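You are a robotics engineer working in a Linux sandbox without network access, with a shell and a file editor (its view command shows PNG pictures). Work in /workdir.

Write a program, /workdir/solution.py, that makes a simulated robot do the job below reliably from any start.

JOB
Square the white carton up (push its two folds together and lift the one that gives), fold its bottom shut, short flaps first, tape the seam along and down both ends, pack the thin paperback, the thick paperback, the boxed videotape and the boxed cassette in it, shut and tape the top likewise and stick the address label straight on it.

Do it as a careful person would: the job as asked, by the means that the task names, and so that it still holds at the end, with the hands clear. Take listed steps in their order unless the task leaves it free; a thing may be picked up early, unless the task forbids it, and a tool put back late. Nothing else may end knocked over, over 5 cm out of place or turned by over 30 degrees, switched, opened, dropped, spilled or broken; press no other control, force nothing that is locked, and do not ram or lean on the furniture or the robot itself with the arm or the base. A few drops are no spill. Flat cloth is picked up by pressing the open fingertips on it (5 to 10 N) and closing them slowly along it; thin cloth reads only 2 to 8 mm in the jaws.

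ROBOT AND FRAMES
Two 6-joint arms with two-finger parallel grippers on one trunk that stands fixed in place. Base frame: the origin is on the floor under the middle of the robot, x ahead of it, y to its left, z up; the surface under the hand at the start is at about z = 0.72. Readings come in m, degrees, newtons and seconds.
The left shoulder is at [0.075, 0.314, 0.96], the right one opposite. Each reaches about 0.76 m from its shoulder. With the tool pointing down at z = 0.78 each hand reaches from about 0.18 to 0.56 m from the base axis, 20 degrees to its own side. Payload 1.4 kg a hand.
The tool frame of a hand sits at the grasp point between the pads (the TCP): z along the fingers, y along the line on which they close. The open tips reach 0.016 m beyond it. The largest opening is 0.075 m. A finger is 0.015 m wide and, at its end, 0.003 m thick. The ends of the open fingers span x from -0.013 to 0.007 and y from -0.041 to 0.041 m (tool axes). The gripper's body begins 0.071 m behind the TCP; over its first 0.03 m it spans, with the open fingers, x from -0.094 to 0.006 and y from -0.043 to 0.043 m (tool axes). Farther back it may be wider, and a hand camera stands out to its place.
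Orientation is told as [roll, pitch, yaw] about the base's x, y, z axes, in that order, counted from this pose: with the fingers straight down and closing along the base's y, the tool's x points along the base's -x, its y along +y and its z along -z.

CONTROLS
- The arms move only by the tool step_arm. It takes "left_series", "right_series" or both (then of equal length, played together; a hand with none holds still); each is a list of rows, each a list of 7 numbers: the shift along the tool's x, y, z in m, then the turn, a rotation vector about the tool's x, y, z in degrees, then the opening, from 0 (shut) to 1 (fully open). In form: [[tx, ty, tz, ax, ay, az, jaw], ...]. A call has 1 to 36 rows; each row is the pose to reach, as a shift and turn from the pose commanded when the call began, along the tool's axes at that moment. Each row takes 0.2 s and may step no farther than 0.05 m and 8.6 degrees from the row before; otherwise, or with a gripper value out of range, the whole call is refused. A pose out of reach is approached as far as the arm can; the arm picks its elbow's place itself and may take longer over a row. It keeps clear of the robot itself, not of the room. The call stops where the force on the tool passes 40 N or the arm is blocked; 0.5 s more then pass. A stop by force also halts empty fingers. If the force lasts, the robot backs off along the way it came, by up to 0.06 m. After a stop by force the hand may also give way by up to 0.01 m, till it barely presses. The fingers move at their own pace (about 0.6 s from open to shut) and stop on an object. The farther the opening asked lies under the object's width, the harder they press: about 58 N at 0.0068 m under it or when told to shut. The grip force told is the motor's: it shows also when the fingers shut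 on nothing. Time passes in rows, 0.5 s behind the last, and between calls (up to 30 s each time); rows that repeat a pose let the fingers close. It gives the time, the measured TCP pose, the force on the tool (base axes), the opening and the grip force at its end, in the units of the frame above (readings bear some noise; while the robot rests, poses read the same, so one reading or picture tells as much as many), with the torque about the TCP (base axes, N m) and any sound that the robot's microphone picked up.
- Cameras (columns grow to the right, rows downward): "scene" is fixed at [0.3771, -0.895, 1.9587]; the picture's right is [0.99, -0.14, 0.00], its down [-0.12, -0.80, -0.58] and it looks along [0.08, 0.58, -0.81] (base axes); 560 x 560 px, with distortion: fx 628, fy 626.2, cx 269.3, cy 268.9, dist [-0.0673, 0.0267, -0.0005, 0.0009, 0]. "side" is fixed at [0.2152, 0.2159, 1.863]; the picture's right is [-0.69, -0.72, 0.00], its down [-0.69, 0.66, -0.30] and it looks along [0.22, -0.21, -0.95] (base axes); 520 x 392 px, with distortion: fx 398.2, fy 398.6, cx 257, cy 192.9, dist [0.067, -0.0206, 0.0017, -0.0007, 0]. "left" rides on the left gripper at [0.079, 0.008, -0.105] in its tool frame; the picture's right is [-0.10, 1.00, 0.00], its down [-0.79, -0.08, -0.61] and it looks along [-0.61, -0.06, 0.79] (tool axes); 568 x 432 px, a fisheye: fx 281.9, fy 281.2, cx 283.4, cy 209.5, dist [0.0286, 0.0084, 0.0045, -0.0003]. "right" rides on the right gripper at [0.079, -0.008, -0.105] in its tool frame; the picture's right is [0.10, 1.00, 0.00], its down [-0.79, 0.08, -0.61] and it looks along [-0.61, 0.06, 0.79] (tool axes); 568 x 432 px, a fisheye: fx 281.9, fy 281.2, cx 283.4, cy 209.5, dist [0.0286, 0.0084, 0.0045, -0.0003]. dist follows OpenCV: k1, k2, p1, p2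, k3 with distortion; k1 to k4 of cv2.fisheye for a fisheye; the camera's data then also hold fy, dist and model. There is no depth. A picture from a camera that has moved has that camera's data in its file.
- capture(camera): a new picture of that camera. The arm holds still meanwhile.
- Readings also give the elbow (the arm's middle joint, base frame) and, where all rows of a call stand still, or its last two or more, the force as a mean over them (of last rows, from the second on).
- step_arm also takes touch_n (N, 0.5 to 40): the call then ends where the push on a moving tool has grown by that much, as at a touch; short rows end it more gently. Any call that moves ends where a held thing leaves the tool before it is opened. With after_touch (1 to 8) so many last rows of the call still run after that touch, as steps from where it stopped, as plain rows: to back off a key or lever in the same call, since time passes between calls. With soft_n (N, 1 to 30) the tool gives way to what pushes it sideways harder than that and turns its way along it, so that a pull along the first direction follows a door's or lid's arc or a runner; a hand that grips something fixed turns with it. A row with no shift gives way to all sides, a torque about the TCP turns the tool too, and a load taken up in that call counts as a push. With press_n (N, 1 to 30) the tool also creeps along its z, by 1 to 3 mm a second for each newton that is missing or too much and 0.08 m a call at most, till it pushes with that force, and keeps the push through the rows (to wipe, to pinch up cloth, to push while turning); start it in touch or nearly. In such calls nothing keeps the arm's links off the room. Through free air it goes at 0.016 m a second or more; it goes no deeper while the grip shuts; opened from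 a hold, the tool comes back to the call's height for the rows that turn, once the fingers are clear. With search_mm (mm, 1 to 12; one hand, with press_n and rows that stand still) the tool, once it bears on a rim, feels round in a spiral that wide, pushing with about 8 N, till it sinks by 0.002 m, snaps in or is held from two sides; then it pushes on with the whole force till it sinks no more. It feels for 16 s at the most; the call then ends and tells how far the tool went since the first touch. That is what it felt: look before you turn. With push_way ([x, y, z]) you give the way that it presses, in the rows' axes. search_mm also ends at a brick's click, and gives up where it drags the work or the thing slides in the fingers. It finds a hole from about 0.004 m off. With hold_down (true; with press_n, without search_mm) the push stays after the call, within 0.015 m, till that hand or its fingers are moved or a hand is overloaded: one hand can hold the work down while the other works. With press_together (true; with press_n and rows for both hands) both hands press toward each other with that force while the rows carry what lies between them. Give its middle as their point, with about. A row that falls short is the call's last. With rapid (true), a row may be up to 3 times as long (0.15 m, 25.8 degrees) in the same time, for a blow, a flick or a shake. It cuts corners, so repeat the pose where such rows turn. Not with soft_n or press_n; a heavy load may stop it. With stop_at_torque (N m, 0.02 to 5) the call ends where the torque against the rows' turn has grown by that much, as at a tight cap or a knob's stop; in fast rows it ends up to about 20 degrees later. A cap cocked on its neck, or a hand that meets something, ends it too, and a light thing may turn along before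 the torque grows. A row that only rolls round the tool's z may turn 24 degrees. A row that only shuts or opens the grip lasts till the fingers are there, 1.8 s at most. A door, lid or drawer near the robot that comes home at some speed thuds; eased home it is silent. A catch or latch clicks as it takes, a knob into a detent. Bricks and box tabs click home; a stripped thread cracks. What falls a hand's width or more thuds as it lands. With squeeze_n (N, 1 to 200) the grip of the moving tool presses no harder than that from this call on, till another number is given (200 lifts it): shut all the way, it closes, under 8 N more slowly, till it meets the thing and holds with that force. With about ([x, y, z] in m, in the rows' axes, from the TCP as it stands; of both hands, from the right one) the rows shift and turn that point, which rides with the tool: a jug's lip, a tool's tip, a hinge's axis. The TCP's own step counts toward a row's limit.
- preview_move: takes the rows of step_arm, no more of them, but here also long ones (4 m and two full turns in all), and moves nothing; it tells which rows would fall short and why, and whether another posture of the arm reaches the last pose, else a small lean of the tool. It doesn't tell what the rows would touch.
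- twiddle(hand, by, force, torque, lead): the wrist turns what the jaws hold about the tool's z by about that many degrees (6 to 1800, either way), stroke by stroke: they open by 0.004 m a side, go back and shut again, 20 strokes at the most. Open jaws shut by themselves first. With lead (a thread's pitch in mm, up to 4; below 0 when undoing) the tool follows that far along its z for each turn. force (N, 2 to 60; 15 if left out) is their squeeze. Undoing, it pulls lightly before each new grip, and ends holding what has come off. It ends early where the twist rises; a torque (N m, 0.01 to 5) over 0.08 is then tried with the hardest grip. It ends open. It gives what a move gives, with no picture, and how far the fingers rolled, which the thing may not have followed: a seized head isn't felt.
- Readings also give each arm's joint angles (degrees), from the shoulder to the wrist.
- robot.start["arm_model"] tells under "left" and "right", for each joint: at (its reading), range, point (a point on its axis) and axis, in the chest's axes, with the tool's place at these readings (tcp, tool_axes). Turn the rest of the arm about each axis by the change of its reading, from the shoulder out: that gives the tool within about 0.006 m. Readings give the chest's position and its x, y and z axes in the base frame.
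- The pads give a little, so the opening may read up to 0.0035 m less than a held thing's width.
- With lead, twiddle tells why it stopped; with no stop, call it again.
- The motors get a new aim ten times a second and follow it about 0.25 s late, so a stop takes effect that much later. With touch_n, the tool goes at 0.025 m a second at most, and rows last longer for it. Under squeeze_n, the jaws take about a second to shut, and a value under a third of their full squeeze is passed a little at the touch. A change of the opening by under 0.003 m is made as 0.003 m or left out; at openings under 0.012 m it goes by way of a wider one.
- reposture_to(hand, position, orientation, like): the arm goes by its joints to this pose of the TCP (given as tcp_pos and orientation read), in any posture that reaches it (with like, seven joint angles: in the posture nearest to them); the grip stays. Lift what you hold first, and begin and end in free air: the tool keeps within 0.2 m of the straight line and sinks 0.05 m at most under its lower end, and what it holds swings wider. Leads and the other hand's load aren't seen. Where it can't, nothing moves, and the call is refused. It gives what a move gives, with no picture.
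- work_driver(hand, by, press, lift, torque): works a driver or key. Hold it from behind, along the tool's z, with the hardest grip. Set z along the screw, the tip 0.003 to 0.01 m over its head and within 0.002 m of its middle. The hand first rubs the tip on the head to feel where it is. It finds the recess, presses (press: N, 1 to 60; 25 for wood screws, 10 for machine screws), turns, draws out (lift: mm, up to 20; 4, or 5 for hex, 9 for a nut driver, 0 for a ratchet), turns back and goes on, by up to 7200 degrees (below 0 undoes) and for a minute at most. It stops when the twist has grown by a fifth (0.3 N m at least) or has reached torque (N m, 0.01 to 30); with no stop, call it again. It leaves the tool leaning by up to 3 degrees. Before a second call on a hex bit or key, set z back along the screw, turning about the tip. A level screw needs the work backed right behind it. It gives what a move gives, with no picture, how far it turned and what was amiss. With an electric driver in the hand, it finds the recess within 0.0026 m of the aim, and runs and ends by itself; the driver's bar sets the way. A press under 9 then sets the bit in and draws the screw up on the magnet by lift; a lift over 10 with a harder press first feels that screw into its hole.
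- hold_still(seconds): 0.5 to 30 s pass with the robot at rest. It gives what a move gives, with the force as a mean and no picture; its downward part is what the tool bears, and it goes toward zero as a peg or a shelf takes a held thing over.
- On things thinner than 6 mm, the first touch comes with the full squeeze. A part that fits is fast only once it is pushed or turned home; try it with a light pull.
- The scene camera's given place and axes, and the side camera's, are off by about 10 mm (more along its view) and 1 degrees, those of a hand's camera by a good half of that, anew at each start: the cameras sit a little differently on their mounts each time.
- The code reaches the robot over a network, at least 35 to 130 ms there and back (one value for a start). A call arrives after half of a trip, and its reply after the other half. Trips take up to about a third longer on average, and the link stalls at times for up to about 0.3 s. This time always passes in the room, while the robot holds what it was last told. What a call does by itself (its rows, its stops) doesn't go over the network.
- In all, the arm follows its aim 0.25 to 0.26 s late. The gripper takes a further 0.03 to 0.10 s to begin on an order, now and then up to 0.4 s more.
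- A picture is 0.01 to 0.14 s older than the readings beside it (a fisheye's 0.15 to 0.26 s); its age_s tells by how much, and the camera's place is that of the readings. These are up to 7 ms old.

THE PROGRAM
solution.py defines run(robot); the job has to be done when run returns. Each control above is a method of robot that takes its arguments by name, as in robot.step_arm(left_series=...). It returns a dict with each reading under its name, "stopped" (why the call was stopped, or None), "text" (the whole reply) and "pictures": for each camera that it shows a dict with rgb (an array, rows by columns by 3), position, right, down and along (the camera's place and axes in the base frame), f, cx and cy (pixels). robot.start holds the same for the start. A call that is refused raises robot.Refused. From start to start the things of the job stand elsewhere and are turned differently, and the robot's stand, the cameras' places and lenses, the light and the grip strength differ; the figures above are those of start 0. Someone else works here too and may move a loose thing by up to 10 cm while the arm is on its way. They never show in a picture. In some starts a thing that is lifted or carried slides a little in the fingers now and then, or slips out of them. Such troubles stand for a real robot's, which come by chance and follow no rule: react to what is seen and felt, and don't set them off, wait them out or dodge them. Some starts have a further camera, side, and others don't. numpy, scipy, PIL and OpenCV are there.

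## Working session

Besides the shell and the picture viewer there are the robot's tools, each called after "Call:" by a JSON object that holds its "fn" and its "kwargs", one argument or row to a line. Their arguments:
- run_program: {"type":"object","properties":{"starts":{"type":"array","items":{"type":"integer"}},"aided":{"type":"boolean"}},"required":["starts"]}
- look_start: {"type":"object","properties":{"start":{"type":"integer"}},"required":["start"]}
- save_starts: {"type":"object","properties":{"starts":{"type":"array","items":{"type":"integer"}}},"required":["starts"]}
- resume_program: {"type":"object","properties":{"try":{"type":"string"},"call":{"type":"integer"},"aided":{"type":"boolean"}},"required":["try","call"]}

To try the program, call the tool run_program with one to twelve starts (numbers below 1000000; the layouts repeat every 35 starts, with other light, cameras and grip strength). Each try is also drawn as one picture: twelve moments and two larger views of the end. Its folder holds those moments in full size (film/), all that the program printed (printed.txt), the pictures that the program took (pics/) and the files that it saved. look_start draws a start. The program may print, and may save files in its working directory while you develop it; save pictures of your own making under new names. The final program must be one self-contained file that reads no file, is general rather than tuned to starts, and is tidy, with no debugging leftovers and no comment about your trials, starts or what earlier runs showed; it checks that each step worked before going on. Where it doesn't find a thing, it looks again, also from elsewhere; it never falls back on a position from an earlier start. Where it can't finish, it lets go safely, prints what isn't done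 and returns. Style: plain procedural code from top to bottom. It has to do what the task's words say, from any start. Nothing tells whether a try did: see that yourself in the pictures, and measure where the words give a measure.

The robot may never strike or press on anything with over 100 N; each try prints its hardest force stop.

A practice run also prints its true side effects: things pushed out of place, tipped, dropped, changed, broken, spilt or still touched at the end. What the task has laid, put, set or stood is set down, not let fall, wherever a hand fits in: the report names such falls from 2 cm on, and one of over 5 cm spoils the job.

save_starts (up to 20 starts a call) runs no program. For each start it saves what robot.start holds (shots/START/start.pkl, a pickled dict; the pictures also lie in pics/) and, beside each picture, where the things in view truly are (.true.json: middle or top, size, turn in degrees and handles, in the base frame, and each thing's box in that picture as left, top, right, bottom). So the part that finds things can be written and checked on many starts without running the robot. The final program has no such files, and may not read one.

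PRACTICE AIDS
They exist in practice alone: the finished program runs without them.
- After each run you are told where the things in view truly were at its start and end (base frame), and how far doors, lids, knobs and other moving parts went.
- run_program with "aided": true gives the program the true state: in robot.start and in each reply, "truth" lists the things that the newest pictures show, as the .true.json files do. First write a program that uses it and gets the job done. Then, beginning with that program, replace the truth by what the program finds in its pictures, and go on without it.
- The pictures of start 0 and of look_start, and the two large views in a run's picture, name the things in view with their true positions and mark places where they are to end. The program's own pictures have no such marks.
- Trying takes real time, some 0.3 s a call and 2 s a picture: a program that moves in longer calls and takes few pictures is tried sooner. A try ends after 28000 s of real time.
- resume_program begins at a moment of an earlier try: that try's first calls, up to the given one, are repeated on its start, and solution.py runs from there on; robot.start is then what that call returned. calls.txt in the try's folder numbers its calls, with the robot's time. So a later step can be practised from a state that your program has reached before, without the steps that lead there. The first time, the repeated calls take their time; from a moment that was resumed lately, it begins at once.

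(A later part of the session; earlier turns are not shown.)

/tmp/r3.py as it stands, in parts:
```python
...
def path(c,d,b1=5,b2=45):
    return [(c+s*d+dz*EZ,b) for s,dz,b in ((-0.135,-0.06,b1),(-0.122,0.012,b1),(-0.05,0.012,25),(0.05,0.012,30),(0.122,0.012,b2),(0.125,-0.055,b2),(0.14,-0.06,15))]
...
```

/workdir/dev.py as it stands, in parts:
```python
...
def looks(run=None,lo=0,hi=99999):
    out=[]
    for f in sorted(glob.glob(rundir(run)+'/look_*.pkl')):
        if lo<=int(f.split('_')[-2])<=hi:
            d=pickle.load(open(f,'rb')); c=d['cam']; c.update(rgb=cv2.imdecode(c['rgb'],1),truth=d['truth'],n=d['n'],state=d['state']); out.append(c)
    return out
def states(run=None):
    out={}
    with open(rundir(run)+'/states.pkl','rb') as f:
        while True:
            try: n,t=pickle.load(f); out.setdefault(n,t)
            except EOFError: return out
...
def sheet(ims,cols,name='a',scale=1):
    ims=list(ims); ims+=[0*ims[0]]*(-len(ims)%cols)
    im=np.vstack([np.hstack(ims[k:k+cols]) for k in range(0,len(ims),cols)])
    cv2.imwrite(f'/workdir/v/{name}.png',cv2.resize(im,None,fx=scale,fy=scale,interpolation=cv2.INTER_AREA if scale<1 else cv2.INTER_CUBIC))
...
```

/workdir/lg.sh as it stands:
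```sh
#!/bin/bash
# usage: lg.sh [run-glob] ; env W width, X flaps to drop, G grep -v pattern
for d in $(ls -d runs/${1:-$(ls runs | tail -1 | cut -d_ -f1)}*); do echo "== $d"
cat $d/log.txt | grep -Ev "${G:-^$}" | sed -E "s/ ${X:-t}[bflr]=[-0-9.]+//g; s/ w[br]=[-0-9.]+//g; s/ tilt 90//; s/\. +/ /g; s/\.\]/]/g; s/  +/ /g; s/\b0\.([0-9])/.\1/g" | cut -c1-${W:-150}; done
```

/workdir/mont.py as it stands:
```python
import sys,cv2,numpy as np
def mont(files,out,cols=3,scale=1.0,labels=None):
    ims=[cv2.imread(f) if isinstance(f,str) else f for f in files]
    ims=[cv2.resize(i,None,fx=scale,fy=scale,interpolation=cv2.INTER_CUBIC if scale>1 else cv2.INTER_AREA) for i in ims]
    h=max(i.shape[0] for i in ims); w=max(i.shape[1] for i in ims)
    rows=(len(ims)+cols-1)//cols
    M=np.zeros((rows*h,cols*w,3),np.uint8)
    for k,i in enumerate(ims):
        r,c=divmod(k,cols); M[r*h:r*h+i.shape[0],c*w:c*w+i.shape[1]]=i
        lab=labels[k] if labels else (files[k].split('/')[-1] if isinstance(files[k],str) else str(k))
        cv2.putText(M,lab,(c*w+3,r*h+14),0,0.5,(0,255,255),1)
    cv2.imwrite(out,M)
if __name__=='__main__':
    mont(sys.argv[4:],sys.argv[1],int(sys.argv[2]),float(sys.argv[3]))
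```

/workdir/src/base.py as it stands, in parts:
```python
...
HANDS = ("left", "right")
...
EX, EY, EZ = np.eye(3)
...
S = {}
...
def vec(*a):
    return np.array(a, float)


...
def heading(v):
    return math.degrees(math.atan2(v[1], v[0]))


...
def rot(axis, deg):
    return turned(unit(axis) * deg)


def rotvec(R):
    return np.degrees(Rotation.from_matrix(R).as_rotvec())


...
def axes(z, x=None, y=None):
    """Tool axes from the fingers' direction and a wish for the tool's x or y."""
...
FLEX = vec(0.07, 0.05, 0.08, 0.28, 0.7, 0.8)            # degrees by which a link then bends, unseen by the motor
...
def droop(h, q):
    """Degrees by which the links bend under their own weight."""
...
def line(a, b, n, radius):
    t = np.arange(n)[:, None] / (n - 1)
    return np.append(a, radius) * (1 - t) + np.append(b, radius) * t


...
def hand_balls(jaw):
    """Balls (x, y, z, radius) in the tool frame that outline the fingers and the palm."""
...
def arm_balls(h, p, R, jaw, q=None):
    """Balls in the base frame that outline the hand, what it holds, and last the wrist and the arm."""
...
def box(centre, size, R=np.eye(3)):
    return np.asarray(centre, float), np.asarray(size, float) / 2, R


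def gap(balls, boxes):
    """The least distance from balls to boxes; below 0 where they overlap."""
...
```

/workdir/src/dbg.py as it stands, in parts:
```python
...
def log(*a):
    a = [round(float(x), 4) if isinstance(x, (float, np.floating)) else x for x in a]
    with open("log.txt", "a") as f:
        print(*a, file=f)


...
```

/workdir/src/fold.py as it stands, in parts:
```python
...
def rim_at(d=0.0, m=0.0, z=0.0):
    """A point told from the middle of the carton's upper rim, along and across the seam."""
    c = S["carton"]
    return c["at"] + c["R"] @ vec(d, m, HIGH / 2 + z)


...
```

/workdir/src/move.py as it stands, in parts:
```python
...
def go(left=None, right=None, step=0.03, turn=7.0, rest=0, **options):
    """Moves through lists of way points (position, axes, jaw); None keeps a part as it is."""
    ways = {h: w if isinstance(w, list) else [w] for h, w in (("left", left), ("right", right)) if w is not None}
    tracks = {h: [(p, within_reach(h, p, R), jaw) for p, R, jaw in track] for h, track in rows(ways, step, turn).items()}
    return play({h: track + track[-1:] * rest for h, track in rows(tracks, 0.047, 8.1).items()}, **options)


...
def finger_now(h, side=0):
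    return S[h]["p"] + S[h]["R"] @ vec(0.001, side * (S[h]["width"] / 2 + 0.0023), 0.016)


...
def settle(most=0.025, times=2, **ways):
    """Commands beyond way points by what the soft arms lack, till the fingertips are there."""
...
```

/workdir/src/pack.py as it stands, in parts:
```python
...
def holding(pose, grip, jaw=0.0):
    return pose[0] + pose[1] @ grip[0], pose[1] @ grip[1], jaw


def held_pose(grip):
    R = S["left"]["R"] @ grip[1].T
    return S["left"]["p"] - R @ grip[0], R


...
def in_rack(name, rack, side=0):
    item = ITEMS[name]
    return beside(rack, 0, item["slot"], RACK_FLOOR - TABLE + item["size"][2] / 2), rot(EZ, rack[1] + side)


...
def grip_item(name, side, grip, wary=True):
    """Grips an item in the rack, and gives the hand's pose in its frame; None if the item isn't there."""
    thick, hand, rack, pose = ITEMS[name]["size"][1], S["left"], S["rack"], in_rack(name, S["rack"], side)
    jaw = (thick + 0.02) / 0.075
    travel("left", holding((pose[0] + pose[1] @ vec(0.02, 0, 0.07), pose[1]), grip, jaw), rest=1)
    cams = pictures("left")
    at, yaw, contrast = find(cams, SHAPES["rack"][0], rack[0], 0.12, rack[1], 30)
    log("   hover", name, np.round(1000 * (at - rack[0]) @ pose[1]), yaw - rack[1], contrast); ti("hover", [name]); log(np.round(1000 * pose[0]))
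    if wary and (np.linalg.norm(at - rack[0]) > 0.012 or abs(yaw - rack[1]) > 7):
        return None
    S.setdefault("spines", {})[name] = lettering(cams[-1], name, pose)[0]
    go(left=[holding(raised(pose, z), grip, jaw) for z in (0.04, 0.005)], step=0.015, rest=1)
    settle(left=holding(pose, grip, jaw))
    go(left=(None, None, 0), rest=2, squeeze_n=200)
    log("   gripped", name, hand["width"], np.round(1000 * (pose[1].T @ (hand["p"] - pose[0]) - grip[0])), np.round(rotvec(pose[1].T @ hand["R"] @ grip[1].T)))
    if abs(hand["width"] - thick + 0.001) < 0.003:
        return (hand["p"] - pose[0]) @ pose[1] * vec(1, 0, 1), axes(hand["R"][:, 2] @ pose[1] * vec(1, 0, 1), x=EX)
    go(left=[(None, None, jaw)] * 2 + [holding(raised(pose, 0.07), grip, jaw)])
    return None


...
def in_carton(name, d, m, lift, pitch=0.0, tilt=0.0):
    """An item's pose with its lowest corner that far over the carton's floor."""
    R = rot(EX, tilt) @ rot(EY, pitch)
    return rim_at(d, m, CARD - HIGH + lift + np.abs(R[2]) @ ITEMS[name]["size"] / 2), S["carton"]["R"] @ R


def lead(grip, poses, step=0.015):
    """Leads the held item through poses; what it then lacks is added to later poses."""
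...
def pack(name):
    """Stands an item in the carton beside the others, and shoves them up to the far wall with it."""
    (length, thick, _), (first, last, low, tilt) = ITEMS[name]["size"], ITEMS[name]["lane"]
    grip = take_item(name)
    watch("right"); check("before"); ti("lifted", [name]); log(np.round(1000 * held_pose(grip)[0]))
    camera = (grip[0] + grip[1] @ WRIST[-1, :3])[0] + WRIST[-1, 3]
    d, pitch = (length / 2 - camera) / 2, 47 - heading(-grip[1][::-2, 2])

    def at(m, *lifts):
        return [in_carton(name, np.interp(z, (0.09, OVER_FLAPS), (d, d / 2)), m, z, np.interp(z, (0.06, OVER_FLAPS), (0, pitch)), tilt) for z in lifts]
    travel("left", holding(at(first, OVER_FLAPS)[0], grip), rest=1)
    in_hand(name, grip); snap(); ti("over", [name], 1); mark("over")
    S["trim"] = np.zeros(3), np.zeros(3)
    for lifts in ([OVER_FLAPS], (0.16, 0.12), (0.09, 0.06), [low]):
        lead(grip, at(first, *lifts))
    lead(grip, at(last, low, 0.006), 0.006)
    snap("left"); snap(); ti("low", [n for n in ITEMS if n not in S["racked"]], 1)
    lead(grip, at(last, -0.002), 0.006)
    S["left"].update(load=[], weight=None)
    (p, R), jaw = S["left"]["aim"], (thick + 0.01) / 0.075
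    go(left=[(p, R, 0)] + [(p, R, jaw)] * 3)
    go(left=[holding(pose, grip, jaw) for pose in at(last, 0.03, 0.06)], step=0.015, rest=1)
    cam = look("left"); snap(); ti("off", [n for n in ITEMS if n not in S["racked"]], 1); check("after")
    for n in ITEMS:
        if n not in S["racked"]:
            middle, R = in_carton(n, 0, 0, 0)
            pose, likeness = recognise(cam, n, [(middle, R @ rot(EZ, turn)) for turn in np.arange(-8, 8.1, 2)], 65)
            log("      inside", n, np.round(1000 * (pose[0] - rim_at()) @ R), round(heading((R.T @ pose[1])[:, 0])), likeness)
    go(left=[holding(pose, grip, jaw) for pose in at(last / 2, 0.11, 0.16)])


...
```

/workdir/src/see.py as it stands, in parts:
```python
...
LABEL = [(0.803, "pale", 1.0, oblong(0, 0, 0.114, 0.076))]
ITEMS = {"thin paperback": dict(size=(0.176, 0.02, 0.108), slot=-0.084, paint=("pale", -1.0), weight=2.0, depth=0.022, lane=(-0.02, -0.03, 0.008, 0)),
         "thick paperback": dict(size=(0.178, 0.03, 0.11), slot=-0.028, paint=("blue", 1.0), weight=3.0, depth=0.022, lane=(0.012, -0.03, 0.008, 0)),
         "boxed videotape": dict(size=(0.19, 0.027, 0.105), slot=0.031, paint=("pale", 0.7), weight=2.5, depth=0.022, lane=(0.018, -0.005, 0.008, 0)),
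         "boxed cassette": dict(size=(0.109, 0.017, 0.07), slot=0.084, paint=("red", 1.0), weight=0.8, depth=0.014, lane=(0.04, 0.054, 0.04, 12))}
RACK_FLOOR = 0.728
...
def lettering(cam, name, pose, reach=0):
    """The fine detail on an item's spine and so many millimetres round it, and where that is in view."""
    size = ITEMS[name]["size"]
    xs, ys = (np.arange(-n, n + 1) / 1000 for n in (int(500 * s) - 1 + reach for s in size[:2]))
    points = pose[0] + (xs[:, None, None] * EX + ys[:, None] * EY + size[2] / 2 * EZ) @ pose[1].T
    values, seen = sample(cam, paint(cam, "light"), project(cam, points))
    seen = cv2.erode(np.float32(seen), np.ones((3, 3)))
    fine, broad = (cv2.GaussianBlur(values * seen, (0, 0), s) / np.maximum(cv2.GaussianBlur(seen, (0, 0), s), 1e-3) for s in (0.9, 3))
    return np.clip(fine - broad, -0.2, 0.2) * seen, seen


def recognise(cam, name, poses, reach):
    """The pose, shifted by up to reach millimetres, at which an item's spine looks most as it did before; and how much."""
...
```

```bash
cd /workdir && W=170 G="^ *l p=|^\[lifted|before|after|mark over" ./lg.sh
```

```text
== runs/078_start9
 find rack [.561 .342] 147.5 .35
 hover thin paperback [-34 -6 0] .0 .4507
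 I hover n=286: [613 413 782] y-125.0 t90
[606 413 782]
 find rack [.567 .342] 146.5 .35
 hover thin paperback [-30 -2 0] 1.5 .3793
 I hover n=294: [613 413 782] y-125.0 t90
[613 412 782]
 gripped thin paperback .0198 [ 4 1 -9] [ 1 -1 -0]
 in hand .1275 .4702 [-11 -6 -20] [-0 10 0]
 in hand .1028 .4109 [ 8 -4 4] [ 0 -8 -0]
 I lifted n=304: [585 430 913] y0.0 t91
[584 431 911]
 in hand .3029 .3885 [-6 3 -4] [0 0 0]
 I over n=308: thin [ -4 -16 277] y-11 t89
 L 309 want [ -8 -20 281] err [ 6 0 -4] [ 1.3 -.8 -.6] F [-1 -1 -0] w .0195
 L 310 want [-14 -20 179] err [ 0 2 -2] [ .2 -.2 .3] F [ 7 1 -3] w .0195
 L 311 want [-16 -20 114] err [2 3 0] [ .6 -0 .3] F [1 0 0] w .0195
 L 312 want [-16 -20 62] err [-1 3 1] [.4 .1 .2] F [-0 -0 1] w .0195
 L 313 want [-16 -30 60] err [-1 -1 -1] [-.5 .2 .2] F [ 6 1 -2] w .0195
 I low n=316: thin [-19 -28 60] y60 t91
 L 317 want [-16 -30 52] err [-0 -1 4] [-.4 0 .2] F [8 2 5] w .0195
 I off n=322: thin [-18 -29 56] y-8 t90
 inside thin paperback [-19 -30 -69] 0 .7131
#### mark thin paperback call 323 t 499.2
 hover thick paperback [3 2 0] 1.0 .5454
 I hover n=327: [581 365 783] y53.0 t90
[582 365 783]
 gripped thick paperback .0297 [ 3 1 -7] [ 1 -1 -0]
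 in hand .2279 .312 [ -4 6 -10] [ 0 -2 -0]
 in hand .2027 .3978 [-0 6 -8] [ 0 -2 -0]
 I lifted n=337: [548 385 919] y-136.0 t89
[547 387 917]
 in hand .4711 .4763 [-2 -1 0] [0 0 0]
 I over n=341: thick [ -1 16 287] y-6 t89
 L 342 want [ -5 12 291] err [ 6 1 -7] [ 1.4 -1.5 -.6] F [ 3 2 -5] w .0297
 L 343 want [ -9 12 184] err [2 1 2] [.7 .3 .2] F [-1 -1 -0] w .0297
 L 344 want [-10 12 115] err [-2 3 -0] [-0 .1 .5] F [10 3 -5] w .0297
 L 345 want [-10 12 63] err [1 1 1] [-.1 -.1 .3] F [ 2 0 -1] w .0297
 L 346 want [-10 -30 61] err [-4 1 -1] [0 .6 .6] F [10 4 -3] w .0297
 I low n=349: thin [-19 -56 58] y-89 t85 thick [-17 -27 62] y3 t90
 L 350 want [-10 -30 53] err [-1 1 3] [-0 .2 .1] F [-4 0 3] w .0297
 I off n=355: thin [-20 -55 57] y-13 t90 thick [-14 -30 57] y-19 t90
 inside thin paperback [ 46 -57 -68] -2 .5958
 inside thick paperback [-12 -33 -68] 0 .6108
#### mark thick paperback call 356 t 535.5
 find rack [.562 .341] 147.0 .34
 hover boxed videotape [ 2 -2 0] .5 .4823
 I hover n=364: [548 315 780] y56.0 t90
[545 315 780]
 gripped boxed videotape .0267 [-1 -1 -1] [ 0 -1 -0]
 drag [-2 4 1] [ 1 0 -1] [ 2.4 3.3 -0 ] -.4729 .0267
 drag [-1 7 0] [ 1 0 -1] [ 1.7 2.1 -0 ] -1.2815 .0267
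 drag [ 0 5 -0] [ 1 -0 -1] [1.2 1.3 0 ] -2.2189 .0267
 drag [2 5 0] [ 1 -0 -1] [.5 .6 0 ] -2.8767 .0267
 drag [ 2 5 -0] [ 1 -0 -1] [-.1 -.1 -0 ] -3.3943 .0267
 drag [ 3 4 -0] [ 1 -0 -1] [-.7 -.8 -0 ] -3.8495 .0267
 find rack [.58 .361] 139.0 .23
 I moved n=379: [510 -9 781] y-65.0 t90 [486 -20 782] y-71.0 t90 [564 339 780] y50.0 t90 [529 299 763] y50.0 t90
(array([.58 , .361, .72 ]), 139.0) (array([.577, .362, .72 ]), 138.0)
 hover boxed videotape [ 5 -4 0] .75 .3958
 I hover n=383: [564 339 780] y50.0 t90
[560 338 780]
 gripped boxed videotape .0267 [ 1 -1 -7] [ 0 -1 -0]
 in hand .5483 .662 [ 7 6 -4] [ 0 -2 -0]
 in hand .5233 .5863 [ 7 6 -4] [-0 -2 -0]
 I lifted n=393: [534 360 916] y155.0 t90
[531 363 915]
 in hand .4693 .5473 [ 2 -4 -2] [ 0 -4 -0]
 I over n=397: boxed [ 1 22 284] y-5 t89
 L 398 want [ -2 18 290] err [ 9 2 -12] [ 1.3 -1.7 -.5] F [ 8 2 -6] w .0267
 L 399 want [ -3 18 182] err [-0 1 5] [.9 .3 .3] F [ 5 -1 -2] w .0267
 L 400 want [ -4 18 113] err [ 2 1 -0] [ .3 -.1 .3] F [ 7 1 -2] w .0267
 L 401 want [-4 18 60] err [-3 3 4] [-0 .4 .1] F [-0 -1 1] w .0267
 L 402 want [-4 -5 59] err [-5 3 2] [-0 1 -.2] F [10 3 0] w .0267
 I low n=405: thin [-19 -58 58] y90 t84 thick [-14 -33 59] y90 t84 boxed [-13 2 60] y4 t90
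 L 406 want [-4 -5 50] err [-7 4 7] [ .4 1.2 -.5] F [10 5 6] w .0267
 I off n=411: thin [-20 -56 57] y-13 t90 thick [-15 -31 58] y-16 t90 boxed [-14 -0 55] y-18 t90
 inside thin paperback [-20 -57 -68] 0 .67
 inside thick paperback [-12 -33 -67] 2 .593
 inside boxed videotape [-14 2 -70] 0 .8395
#### mark boxed videotape call 412 t 593.4
 hover boxed cassette [ 3 -1 0] 1.75 .3316
 I hover n=416: [528 297 763] y50.0 t90
[525 298 763]
 gripped boxed cassette .0165 [ 3 2 -6] [ 1 -1 -0]
 in hand .454 .4542 [-4 3 -5] [ 0 -2 0]
 in hand .5121 .4899 [-3 2 -2] [0 0 0]
 I lifted n=426: [491 320 901] y-176.0 t89
[490 323 900]
 in hand .7098 .6447 [-3 2 -2] [0 0 0]
 I over n=430: boxed [-21 44 257] y-45 t77
 L 431 want [-23 40 264] err [ 4 1 -8] [ 1.4 -1.4 -.3] F [-7 -1 2] w .0162
 L 432 want [-40 40 161] err [3 3 1] [ 1.1 -.1 .6] F [ 9 3 -2] w .0162
 L 433 want [-45 40 96] err [-2 2 3] [ 0 .9 -0 ] F [ 9 2 -1] w .0162
 L 434 want [-45 40 76] err [4 2 1] [ 0 -.6 .2] F [5 0 1] w .0162
 L 435 want [-45 54 42] err [-4 2 10] [ .4 .3 -.2] F [ 3 1 10] w .0162
 I low n=438: thin [-19 -53 58] y-16 t90 thick [-14 -27 58] y-24 t90 boxed [-13 3 56] y-86 t90 boxed [-51 59 52] y88 t78
 L 439 want [-45 54 34] err [-6 2 18] [ .3 1.6 -.1] F [ 9 2 28] w .0162
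 I off n=444: thin [-20 -51 57] y-10 t90 thick [-14 -26 58] y-13 t90 boxed [-14 5 56] y-14 t90 boxed [-55 66 37] y-2 t90
 inside thin paperback [ 58 -18 -69] 0 .5491
 inside thick paperback [ 65 -4 -68] 0 .4695
 inside boxed videotape [-65 -3 -70] 0 .7357
 inside boxed cassette [-52 65 -88] 0 .6669
#### mark boxed cassette call 445 t 627.3
```

```bash
cd /workdir && cat > /tmp/a.py <<'E'
exec(open('/workdir/dev.py').read())
st=states('078')
for n in list(range(294,300))+list(range(416,422)):
    m=st[n]['left']; print(n,m['p'],((m['p']-m['aim'][0])*1000).round(),m['width'],m['lag'].round(1))
S.update(st[439]); m=S['left']; R=S['carton']['R']
B=arm_balls('left',m['p'],m['R'],0.2)
print('card',[round(1000*gap(B,[b])) for b in S['room']['carton'][:8]])
at,Rr=in_carton('boxed videotape',-0.013,0.003,0); print('video',gap(B[-30:],[box(at,ITEMS['boxed videotape']['size'],Rr)]),gap(B[:len(hand_balls(0.2))],[box(at,ITEMS['boxed videotape']['size'],Rr)]))
E
python3 /tmp/a.py; sed -n '294,300p' runs/078_start9/calls.txt | cut -c1-200
```

```text
294 [0.6313 0.3956 0.8845] [ -5.  -1. -12.] 0.0396 [-0.1 -0.5 -0.5 -0.3 -0.6 -0.6]
295 [0.6509 0.3838 0.8224] [-2. -2. -9.] 0.0396 [-0.  -1.1  0.7 -0.8  0.3  0.2]
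296 [0.6558 0.3872 0.8254] [ 1. -1. -9.] 0.0396 [ 0.  -0.9  0.2  0.7  0.2  0. ]
297 [0.647  0.3853 0.8162] [ -5.  -1. -19.] 0.0396 [ 0.1 -1.7  0.4 -0.6  0.2  0.1]
298 [0.6492 0.3874 0.8172] [ -3.   1. -18.] 0.0198 [ 0.1 -1.6  0.3 -0.  -0.2  0.5]
299 [0.6492 0.3874 0.8172] [ -3.   1. -18.] 0.0198 [ 0.1 -1.6  0.3 -0.  -0.2  0.5]
416 [0.5144 0.3022 0.8527] [ -7.   2. -15.] 0.0366 [ 0.2 -1.2 -0.4 -0.4 -0.3 -0.3]
417 [0.5285 0.287  0.7939] [-8. -0. -9.] 0.0366 [ 0.2 -0.4 -0.6 -0.4  0.5  0.6]
418 [0.5421 0.2876 0.798 ] [-3. -0. -8.] 0.0366 [ 0.2 -0.5 -0.6  0.9  0.5  0.4]
419 [0.5356 0.2862 0.7932] [ -4.  -1. -12.] 0.0366 [ 0.1 -1.2  0.  -0.2  0.5  0.4]
420 [0.533  0.2873 0.7919] [ -7.  -0. -13.] 0.0165 [ 0.1 -0.9 -0.7  0.4  0.1  0.3]
421 [0.533  0.2873 0.7919] [ -7.  -0. -13.] 0.0165 [ 0.1 -0.9 -0.7  0.4  0.1  0.3]
card [16, 3, 24, 67, 15, -6, -2, 54]
video 0.010915499613807965 0.002106622588711436
294 468.7 s capture
295 471.0 s step_arm
296 471.8 s step_arm
297 472.6 s step_arm
298 474.0 s step_arm
299 474.0 s capture
300 477.1 s step_arm
```

```bash
cd /workdir && rm -f v/a.png; cat > /tmp/a.py <<'E'
exec(open('/workdir/dev.py').read())
import os
D=[]
for d in sorted(glob.glob('runs/06[0-2]_*'))+glob.glob('runs/078*'):
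    if not os.path.exists(d+'/states.pkl'): continue
    st=states(d.split('/')[-1]); ns=sorted(st); s=int(d.split('start')[1])
    for a,b in zip(ns,ns[1:]):
        if '078' not in d and b>29: break
        for h in HANDS:
            m0,m=st[a].get(h),st[b].get(h)
            if not m0 or 'read' not in m0 or m.get('weight') or np.abs(m['read']-m0['read']).max()<0.3: continue
            S[h]=m; D.append((s,h=='left',m['read']-m0['read'],m['lag'],droop(h,m['read'])/FLEX))
print(len(D))
dq,lag,tq=(np.array([d[i] for d in D]) for i in (2,3,4)); ss=np.array([d[0] for d in D]); hh=np.array([d[1] for d in D])
ims=[]
for j in range(6):
    im=np.full((260,330,3),255,np.uint8); lo,hi=tq[:,j].min()-.05,tq[:,j].max()+.05
    for y in (-2,-1,0,1,2): cv2.line(im,(0,130-y*55),(330,130-y*55),(200,200,200))
    for k in range(len(D)): cv2.circle(im,(int(10+310*(tq[k,j]-lo)/(hi-lo))+(np.random.randint(-100,100) if j==0 else 0),int(130-55*lag[k,j])),2,(0,0,255) if dq[k,j]>0 else (255,0,0),-1)
    cv2.putText(im,f"j{j} {lo:.1f}..{hi:.1f}",(5,15),0,0.5,(0,0,0)); ims.append(im)
    ok=np.abs(dq[:,j])>1.5; A=np.c_[np.ones(ok.sum()),tq[ok,j],np.sign(dq[ok,j])]; x=np.linalg.lstsq(A,lag[ok,j],rcond=None)[0]; print(j,x,np.std(A@x-lag[ok,j]).round(2))
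sheet(ims,3)
E
python3 /tmp/a.py
```

```text
176
0 [0.0154 1.4292 0.0503] 0.17
1 [ 0.39   -0.0814  0.214 ] 0.25
2 [ 0.6174 -0.13    0.1585] 0.37
3 [-0.0043  0.0498  0.6424] 0.32
4 [ 0.0282 -0.447   0.5264] 0.19
5 [-0.0648 -1.0053  0.661 ] 0.4
```

View /workdir/v/a.png

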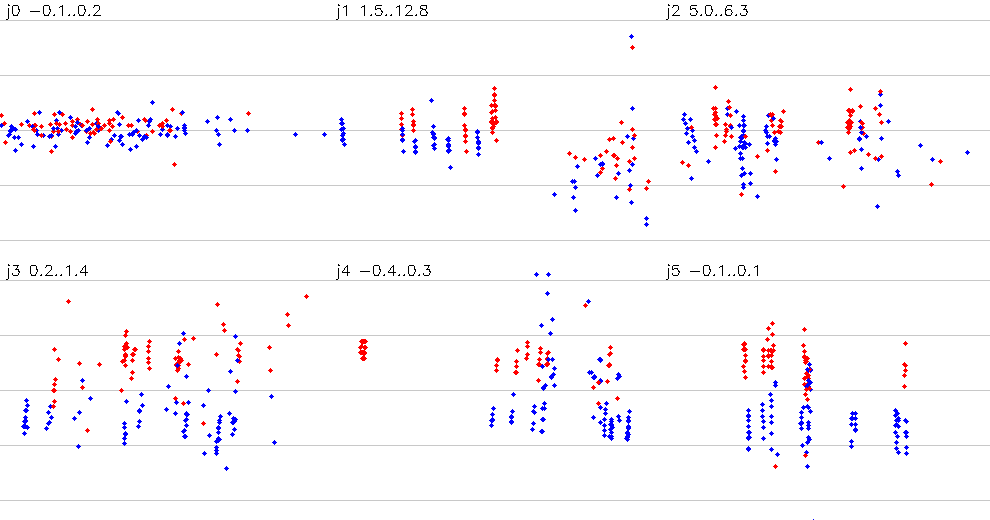

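```bash
cd /workdir && python3 - <<'E'
s=open('/workdir/src/pack.py').read()
s=s.replace('(first, last, low, tilt) = ITEMS','(first, last, low, end, tilt) = ITEMS')
s=s.replace('''    lead(grip, at(last, low, 0.006), 0.006)
''','''    lead(grip, at(last, low, max(end, 0.006)), 0.006)
''').replace("lead(grip, at(last, -0.002), 0.006)","lead(grip, at(last, end), 0.006)").replace("settle(left=holding(pose, grip, jaw))","settle(times=5, left=holding(pose, grip, jaw))")
a=s.index('    for n in ITEMS:\n        if n not in S["racked"]:'); b=s.index('    go(left=[holding(pose, grip, jaw) for pose in at(last / 2')
s=s[:a]+'''    middle, R = in_carton(name, d, last, 0)
    pose, likeness = recognise(cam, name, [(middle, R @ rot(EZ, turn)) for turn in np.arange(-8, 8.1, 2)], 25)
    log("      inside", np.round(1000 * (pose[0] - rim_at()) @ R), round(heading((R.T @ pose[1])[:, 0])), likeness)
'''+s[b:]
open('/workdir/src/pack.py','w').write(s)
s=open('/workdir/src/see.py').read()
s=s.replace("0.008, 0))","0.008, -0.002, 0))").replace("(0.018, -0.005,","(0.018, -0.008,").replace("depth=0.014, lane=(0.04, 0.054, 0.04, 12)","depth=0.015, lane=(0.04, 0.051, 0.045, 0.012, 12)")
s=s.replace('''    fine, broad = (cv2.GaussianBlur(values * seen, (0, 0), s) / np.maximum(cv2.GaussianBlur(seen, (0, 0), s), 1e-3) for s in (0.9, 3))''',
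'''    fine, broad = (cv2.GaussianBlur(values * seen, (0, 0), 1, sigmaY=s) / np.maximum(cv2.GaussianBlur(seen, (0, 0), 1, sigmaY=s), 1e-3) for s in (0.8, 4))''')
open('/workdir/src/see.py','w').write(s)
E
cat > /tmp/a.py <<'E'
exec(open('/workdir/dev.py').read())
L={c['n']:c for c in looks('078') if c['name']=='left'}; print(list(L))
ks=list(L); spines={}
def mine(p): R,t=S['frame']; return np.r_[R@np.array(p[:2])+t,p[2]]
for n,hov,hand,ins in (('thin paperback',294,(299,301,306,314),(320,353,409)),('thick paperback',327,(332,334,339,347),(353,409)),('boxed videotape',383,(388,390,395,403),(409,)),('boxed cassette',416,(421,423,428,436),(442,))):
    c=L[hov]; S.update(c['state']); pose=in_rack(n,S['rack']); spines[n]=lettering(c,n,pose)[0]; print(n,(spines[n]**2).sum())
    S.update(L[hand[0]]['state']); h=S['left']; grip=(h["p"] - pose[0]) @ pose[1] * vec(1, 0, 1), axes(h["R"][:, 2] @ pose[1] * vec(1, 0, 1), x=EX)
    for k in hand:
        c=L[k]; S.update(c['state']); S['spines']=spines; c['hidden'][:]=0; at,R=held_pose(grip); tip=finger_now('left')
        same=recognise(c,n,[(at,R@rot(EZ,a)) for a in (-3,0,3)],8)
        poses = [(tip + R @ (rot(EY, pitch) @ ((at - tip) @ R) + z * EZ), R @ rot(EY, pitch)) for pitch in range(-10, 25, 2) for z in np.arange(-6, 3) / 500]
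        p,l=recognise(c,n,poses,8); print('  hand',k,round(same[1],2),np.round(1000 * (same[0][0] - at) @ R),round(l,2),np.round(1000 * (p[0] - at) @ R), np.round(rotvec(R.T @ p[1])))
    for k in ins:
        c=L[k]; S.update(c['state']); S['spines']=spines; t=mine(c['truth'][n]['centre']); R=S['carton']['R']; out=''
        for m in (0,0.06,-0.06):
            p,l=recognise(c,n,[(t+m*R[:,1],R@rot(EZ,a)) for a in np.arange(-8,8.1,2)],25); out+=f" {l:.2f} {np.round(1000*(p[0]-t)@R)}"
        print('  in',k,out)
E
python3 /tmp/a.py
```

```text
[280, 286, 288, 294, 299, 301, 306, 314, 320, 327, 332, 334, 339, 347, 353, 358, 364, 377, 383, 388, 390, 395, 403, 409, 416, 421, 423, 428, 436, 442]
thin paperback 9.527475
  hand 299 0.16 [2. 1. 0.] 0.29 [ -6.   7. -31.] [-0. 24.  0.]
  hand 301 0.16 [ 2.  2. -0.] 0.28 [ -6.   7. -31.] [-0. 24.  0.]
  hand 306 0.16 [ 2.  2. -0.] 0.27 [ -6.   7. -31.] [-0. 24.  0.]
  hand 314 0.09 [2. 2. 0.] 0.28 [ -6.   7. -31.] [-0. 24.  0.]
  in 320  0.82 [0. 0. 0.] 0.19 [-0. 52.  0.] 0.13 [ -8. -47.  -0.]
  in 353  0.71 [ 2. -1. -0.] 0.27 [27. 44. -0.] 0.14 [-24. -83.   0.]
  in 409  0.64 [ 4. -0. -0.] 0.21 [-6. 53.  0.] 0.18 [ 25. -61.  -0.]
thick paperback 38.9005
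  hand 332 0.56 [-2. -1.  0.] 0.56 [-2. -1.  0.] [0. 0. 0.]
  hand 334 0.53 [-2. -1. -0.] 0.53 [-2. -1. -0.] [0. 0. 0.]
  hand 339 0.61 [-2. -1.  0.] 0.61 [-2. -1.  0.] [0. 0. 0.]
  hand 347 0.27 [-2. -1.  0.] 0.46 [-8. -1. -2.] [-0.  2.  0.]
  in 353  0.82 [ 4. -3.  0.] 0.23 [-12.  77.  -0.] 0.20 [-27. -82.  -0.]
  in 409  0.70 [ 7. -3. -0.] 0.20 [17. 55.  0.] 0.17 [-12. -79.  -0.]
boxed videotape 6.113481
  hand 388 0.24 [-1.  5. -0.] 0.29 [-12.  -4. -19.] [-0. 14.  0.]
  hand 390 0.24 [-2.  4. -0.] 0.24 [-2.  4. -0.] [0. 0. 0.]
  hand 395 0.22 [-1.  3.  0.] 0.23 [  2.   1. -15.] [-0.  4. -0.]
  hand 403 0.43 [-1.  3. -0.] 0.43 [-1.  3. -0.] [0. 0. 0.]
  in 409  0.61 [ 5. -0. -0.] 0.35 [-16.  65.   0.] 0.22 [ 19. -53.  -0.]
boxed cassette 10.237852
  hand 421 0.58 [-0.  2. -0.] 0.73 [8. 1. 3.] [ 0. -2.  0.]
  hand 423 0.56 [-0.  2.  0.] 0.74 [8. 1. 3.] [ 0. -2. -0.]
  hand 428 0.55 [0. 2. 0.] 0.77 [8. 1. 3.] [ 0. -2.  0.]
  hand 436 0.65 [ 0.  1. -0.] 0.65 [ 0.  1. -0.] [0. 0. 0.]
  in 442  0.57 [6. 4. 0.] 0.16 [-8. 73. -0.] 0.38 [-10. -36.   0.]
```

```bash
cd /workdir && ls && cat src/ORDER && wc -l src/*.py && cat mk.sh && cat exp/f1.py && cat exp/t1.py && cat lg.sh && cat dry.py && cat dry_extra.py
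```

```text
dev.py
dry.py
dry_extra.py
exp
last.sh
lg.sh
mk.sh
mont.py
old
pics
runs
shots
solution.py
src
st.py
start0
summ.py
two.sh
txt.sh
v
base
move
cam
calib
see
carton
things
square
stand
fold
gun
tape
turn
pack
  204 src/base.py
   95 src/calib.py
   71 src/cam.py
  113 src/carton.py
  195 src/dbg.py
  123 src/fold.py
   97 src/gun.py
  213 src/move.py
  220 src/pack.py
   95 src/see.py
  173 src/square.py
   78 src/stand.py
   88 src/tape.py
  137 src/things.py
   54 src/turn.py
 1956 total
#!/bin/bash
# usage: [RES="run:call run:call"] mk.sh exp/file.py   (sources listed in src/ORDER)
f=$1; shift
cat $(sed 's#.*#src/&.py#' src/ORDER) src/dbg.py > solution.py
if [ -n "$RES" ]; then python3 - >> solution.py <<P
import pickle,glob,base64,zlib
out=[]
for item in "$RES".split():
    run,call=item.split(':')
    d=(glob.glob('runs/'+run) or glob.glob('runs/'+run+'_*'))[0]; best=None
    with open(d+'/states.pkl','rb') as f:
        while True:
            try: n,st=pickle.load(f)
            except EOFError: break
            if n==int(call) and not best: best=(n,st)
    assert best, item
    out.append(best)
print('_RESUME = "%s"'%base64.b64encode(zlib.compress(pickle.dumps(out))).decode())
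P
fi
cat $f >> solution.py
python3 -c "import ast;ast.parse(open('solution.py').read())"


def run(robot):
    robot = begin(robot)
    stages = [("found", find_things), ("square", square_up), ("stood", stand_up), ("short", lambda: fold_short_flaps(0.024)), ("long", fold_long_flaps), ("gun", fetch_gun), ("taped", tape_seam),
              ("laid", lay_down), ("turned", stand_up)]
    S["room"]["table"][1] = box((-0.1, 0, 0.68), (0.4, 0.8, 0.4))
    done = S.setdefault("done", [])
    if not done and "gun" in S:
        done += ["found"] + ["square"] * int(S["carton"]["shear"] > 45)
    if "gun" in S and "frame" not in S:
        align()
    for name, stage in stages:
        if name not in done:
            stage()
            done.append(name)
            if name == "found":
                align()
            mark(name)


def run(robot):
    robot = begin(robot)
    S["packed"] = True
    S.setdefault("racked", list(ITEMS))
    pack_all()
#!/bin/bash
# usage: lg.sh [run-glob] ; env W width, X flaps to drop, G grep -v pattern
for d in $(ls -d runs/${1:-$(ls runs | tail -1 | cut -d_ -f1)}*); do echo "== $d"
cat $d/log.txt | grep -Ev "${G:-^$}" | sed -E "s/ ${X:-t}[bflr]=[-0-9.]+//g; s/ w[br]=[-0-9.]+//g; s/ tilt 90//; s/\. +/ /g; s/\.\]/]/g; s/  +/ /g; s/\b0\.([0-9])/.\1/g" | cut -c1-${W:-150}; done
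"""dry run of solution.py from its embedded resume state(s) with a perfect robot and no pictures"""
import sys, os, pickle, base64, zlib, numpy as np, traceback, time
os.makedirs('/tmp/dry', exist_ok=True); src = open('/workdir/solution.py').read(); os.chdir('/tmp/dry')
def dry(k):
    G = {}; exec(compile(src, '/workdir/solution.py', 'exec'), G); S = G['S']
    sts = pickle.loads(zlib.decompress(base64.b64decode(G['_RESUME'])))
    if k >= len(sts): return False
    n, st = sts[k]; warn = {}
    def where():
        return '<'.join(f"{f.name}:{f.lineno}" for f in traceback.extract_stack()[::-1] if f.filename.endswith('solution.py') and f.name not in ('play', 'go', 'call', 'run', '<lambda>', 'travel', '<listcomp>', '<dictcomp>'))[:70]
    class R:
        Refused = RuntimeError
        start = st['last']; t = st['last']['time']; calls = 0; pics = 0
        def reply(s):
            r = dict(stopped=None, text='heard: rip snap', time=round(s.t, 1)); s.calls += 1
            for h in G['HANDS']:
                q = np.zeros(7); q[G['JOINTS']] = S[h]['sent']
                r.update({h + '_joint angles': q, h + '_width': max(S[h]['jaw'] * 0.075, 0.022 if "take_gun" in where() else G["ITEMS"][next(f for f, _ in traceback.walk_stack(None) if f.f_code.co_name == "grip_item").f_locals["name"]]["size"][1] - 0.002 if "grip_item" in where() else 0.003), h + '_wrist_force': np.zeros(3)})
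            return r
        def step_arm(s, left_series=None, right_series=None, **o):
            for h, rows in (('left', left_series), ('right', right_series)):
                if rows:
                    a = np.array([[0] * 7] + rows); d = np.diff(a, axis=0)
                    assert np.isfinite(a).all() and len(rows) <= 36 and np.linalg.norm(d[:, :3], axis=1).max() <= 0.05 and 0 <= a[:, 6].min() and a[:, 6].max() <= 1, rows
                    if max(np.linalg.norm(G['rotvec'](G['turned'](p[3:6]).T @ G['turned'](q[3:6]))) for p, q in zip(a, a[1:])) > 8.6: warn[where()] = 'TURN'
            s.t += 0.5 + 0.2 * len(left_series or right_series); return s.reply()
        def hold_still(s, seconds): s.t += seconds; return s.reply()
    wr = G['within_reach']
    play = G['play']
    def played(tracks, **o):
        for h, tr in tracks.items():
            room = min(G['solve'](h, p, Rr)[1] for p, Rr, j in tr)
            g = {name: min(G['gap'](G['arm_balls'](h, p, Rr, j), b) for p, Rr, j in tr[::2]) for name, b in S['room'].items() if name not in ('carton', 'table') and b}
            near = min(g, key=g.get)
            if room < 4.5 or g[near] < 0.004: warn[where() + ' ' + h[0]] = f"room {room:.0f} {near} {g[near]*1000:.0f}"
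        ends = {h: tracks[h][-1] if h in tracks else S[h]['aim'] + (S[h]['jaw'],) for h in G['HANDS']}
        b = G['between'](*[G['arm_balls'](h, *w) for h, w in ends.items()])
        if b < 0.012: warn[where() + ' arms'] = f"{b*1000:.0f}"
        return play(tracks, **o)
    r = R()
    def look(name): r.pics += 1; return dict(name=name)
    G.update(play=played, look=look, has_moved=lambda *a, **k: False, fit_carton=lambda cams, c, **k: dict(c, seen=0.9),
             spot_of=lambda name, cams, centre, reach, yaw=0, *a, **k: (G['vec'](centre[0], centre[1], 0.72), yaw), log=lambda *a: print(*a) if os.environ.get("V") and "~~" not in str(a[0]) else None, check=lambda *a, **k: None, tt=lambda *a: None, tg=lambda *a: None, ti=lambda *a, **k: None, report=lambda *a: None, true_grip=lambda: S["grip"])
    if os.path.exists('/workdir/dry_extra.py'): exec(open('/workdir/dry_extra.py').read(), G)
    t = time.time()
    try: G['run'](r)
    except Exception: print(''.join(traceback.format_exc().splitlines(True)[-7:]))
    for w, v in warn.items(): print('  ', w, v)
    print(f"dry {k}: calls {r.calls} pictures {r.pics} sim {r.t:.0f}s cpu {time.time() - t:.0f}s done {S.get('done')}")
    return True
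k = 0
while dry(k): k += 1
recognise = lambda cam, name, poses, reach: (poses[len(poses) // 2], 0.8)
lettering = lambda *a: (0, 0)
in_hand = lambda name, grip: grip
find = lambda cams, shapes, centre, reach, yaw=0, turn=0: (centre, yaw, 0.5)
```

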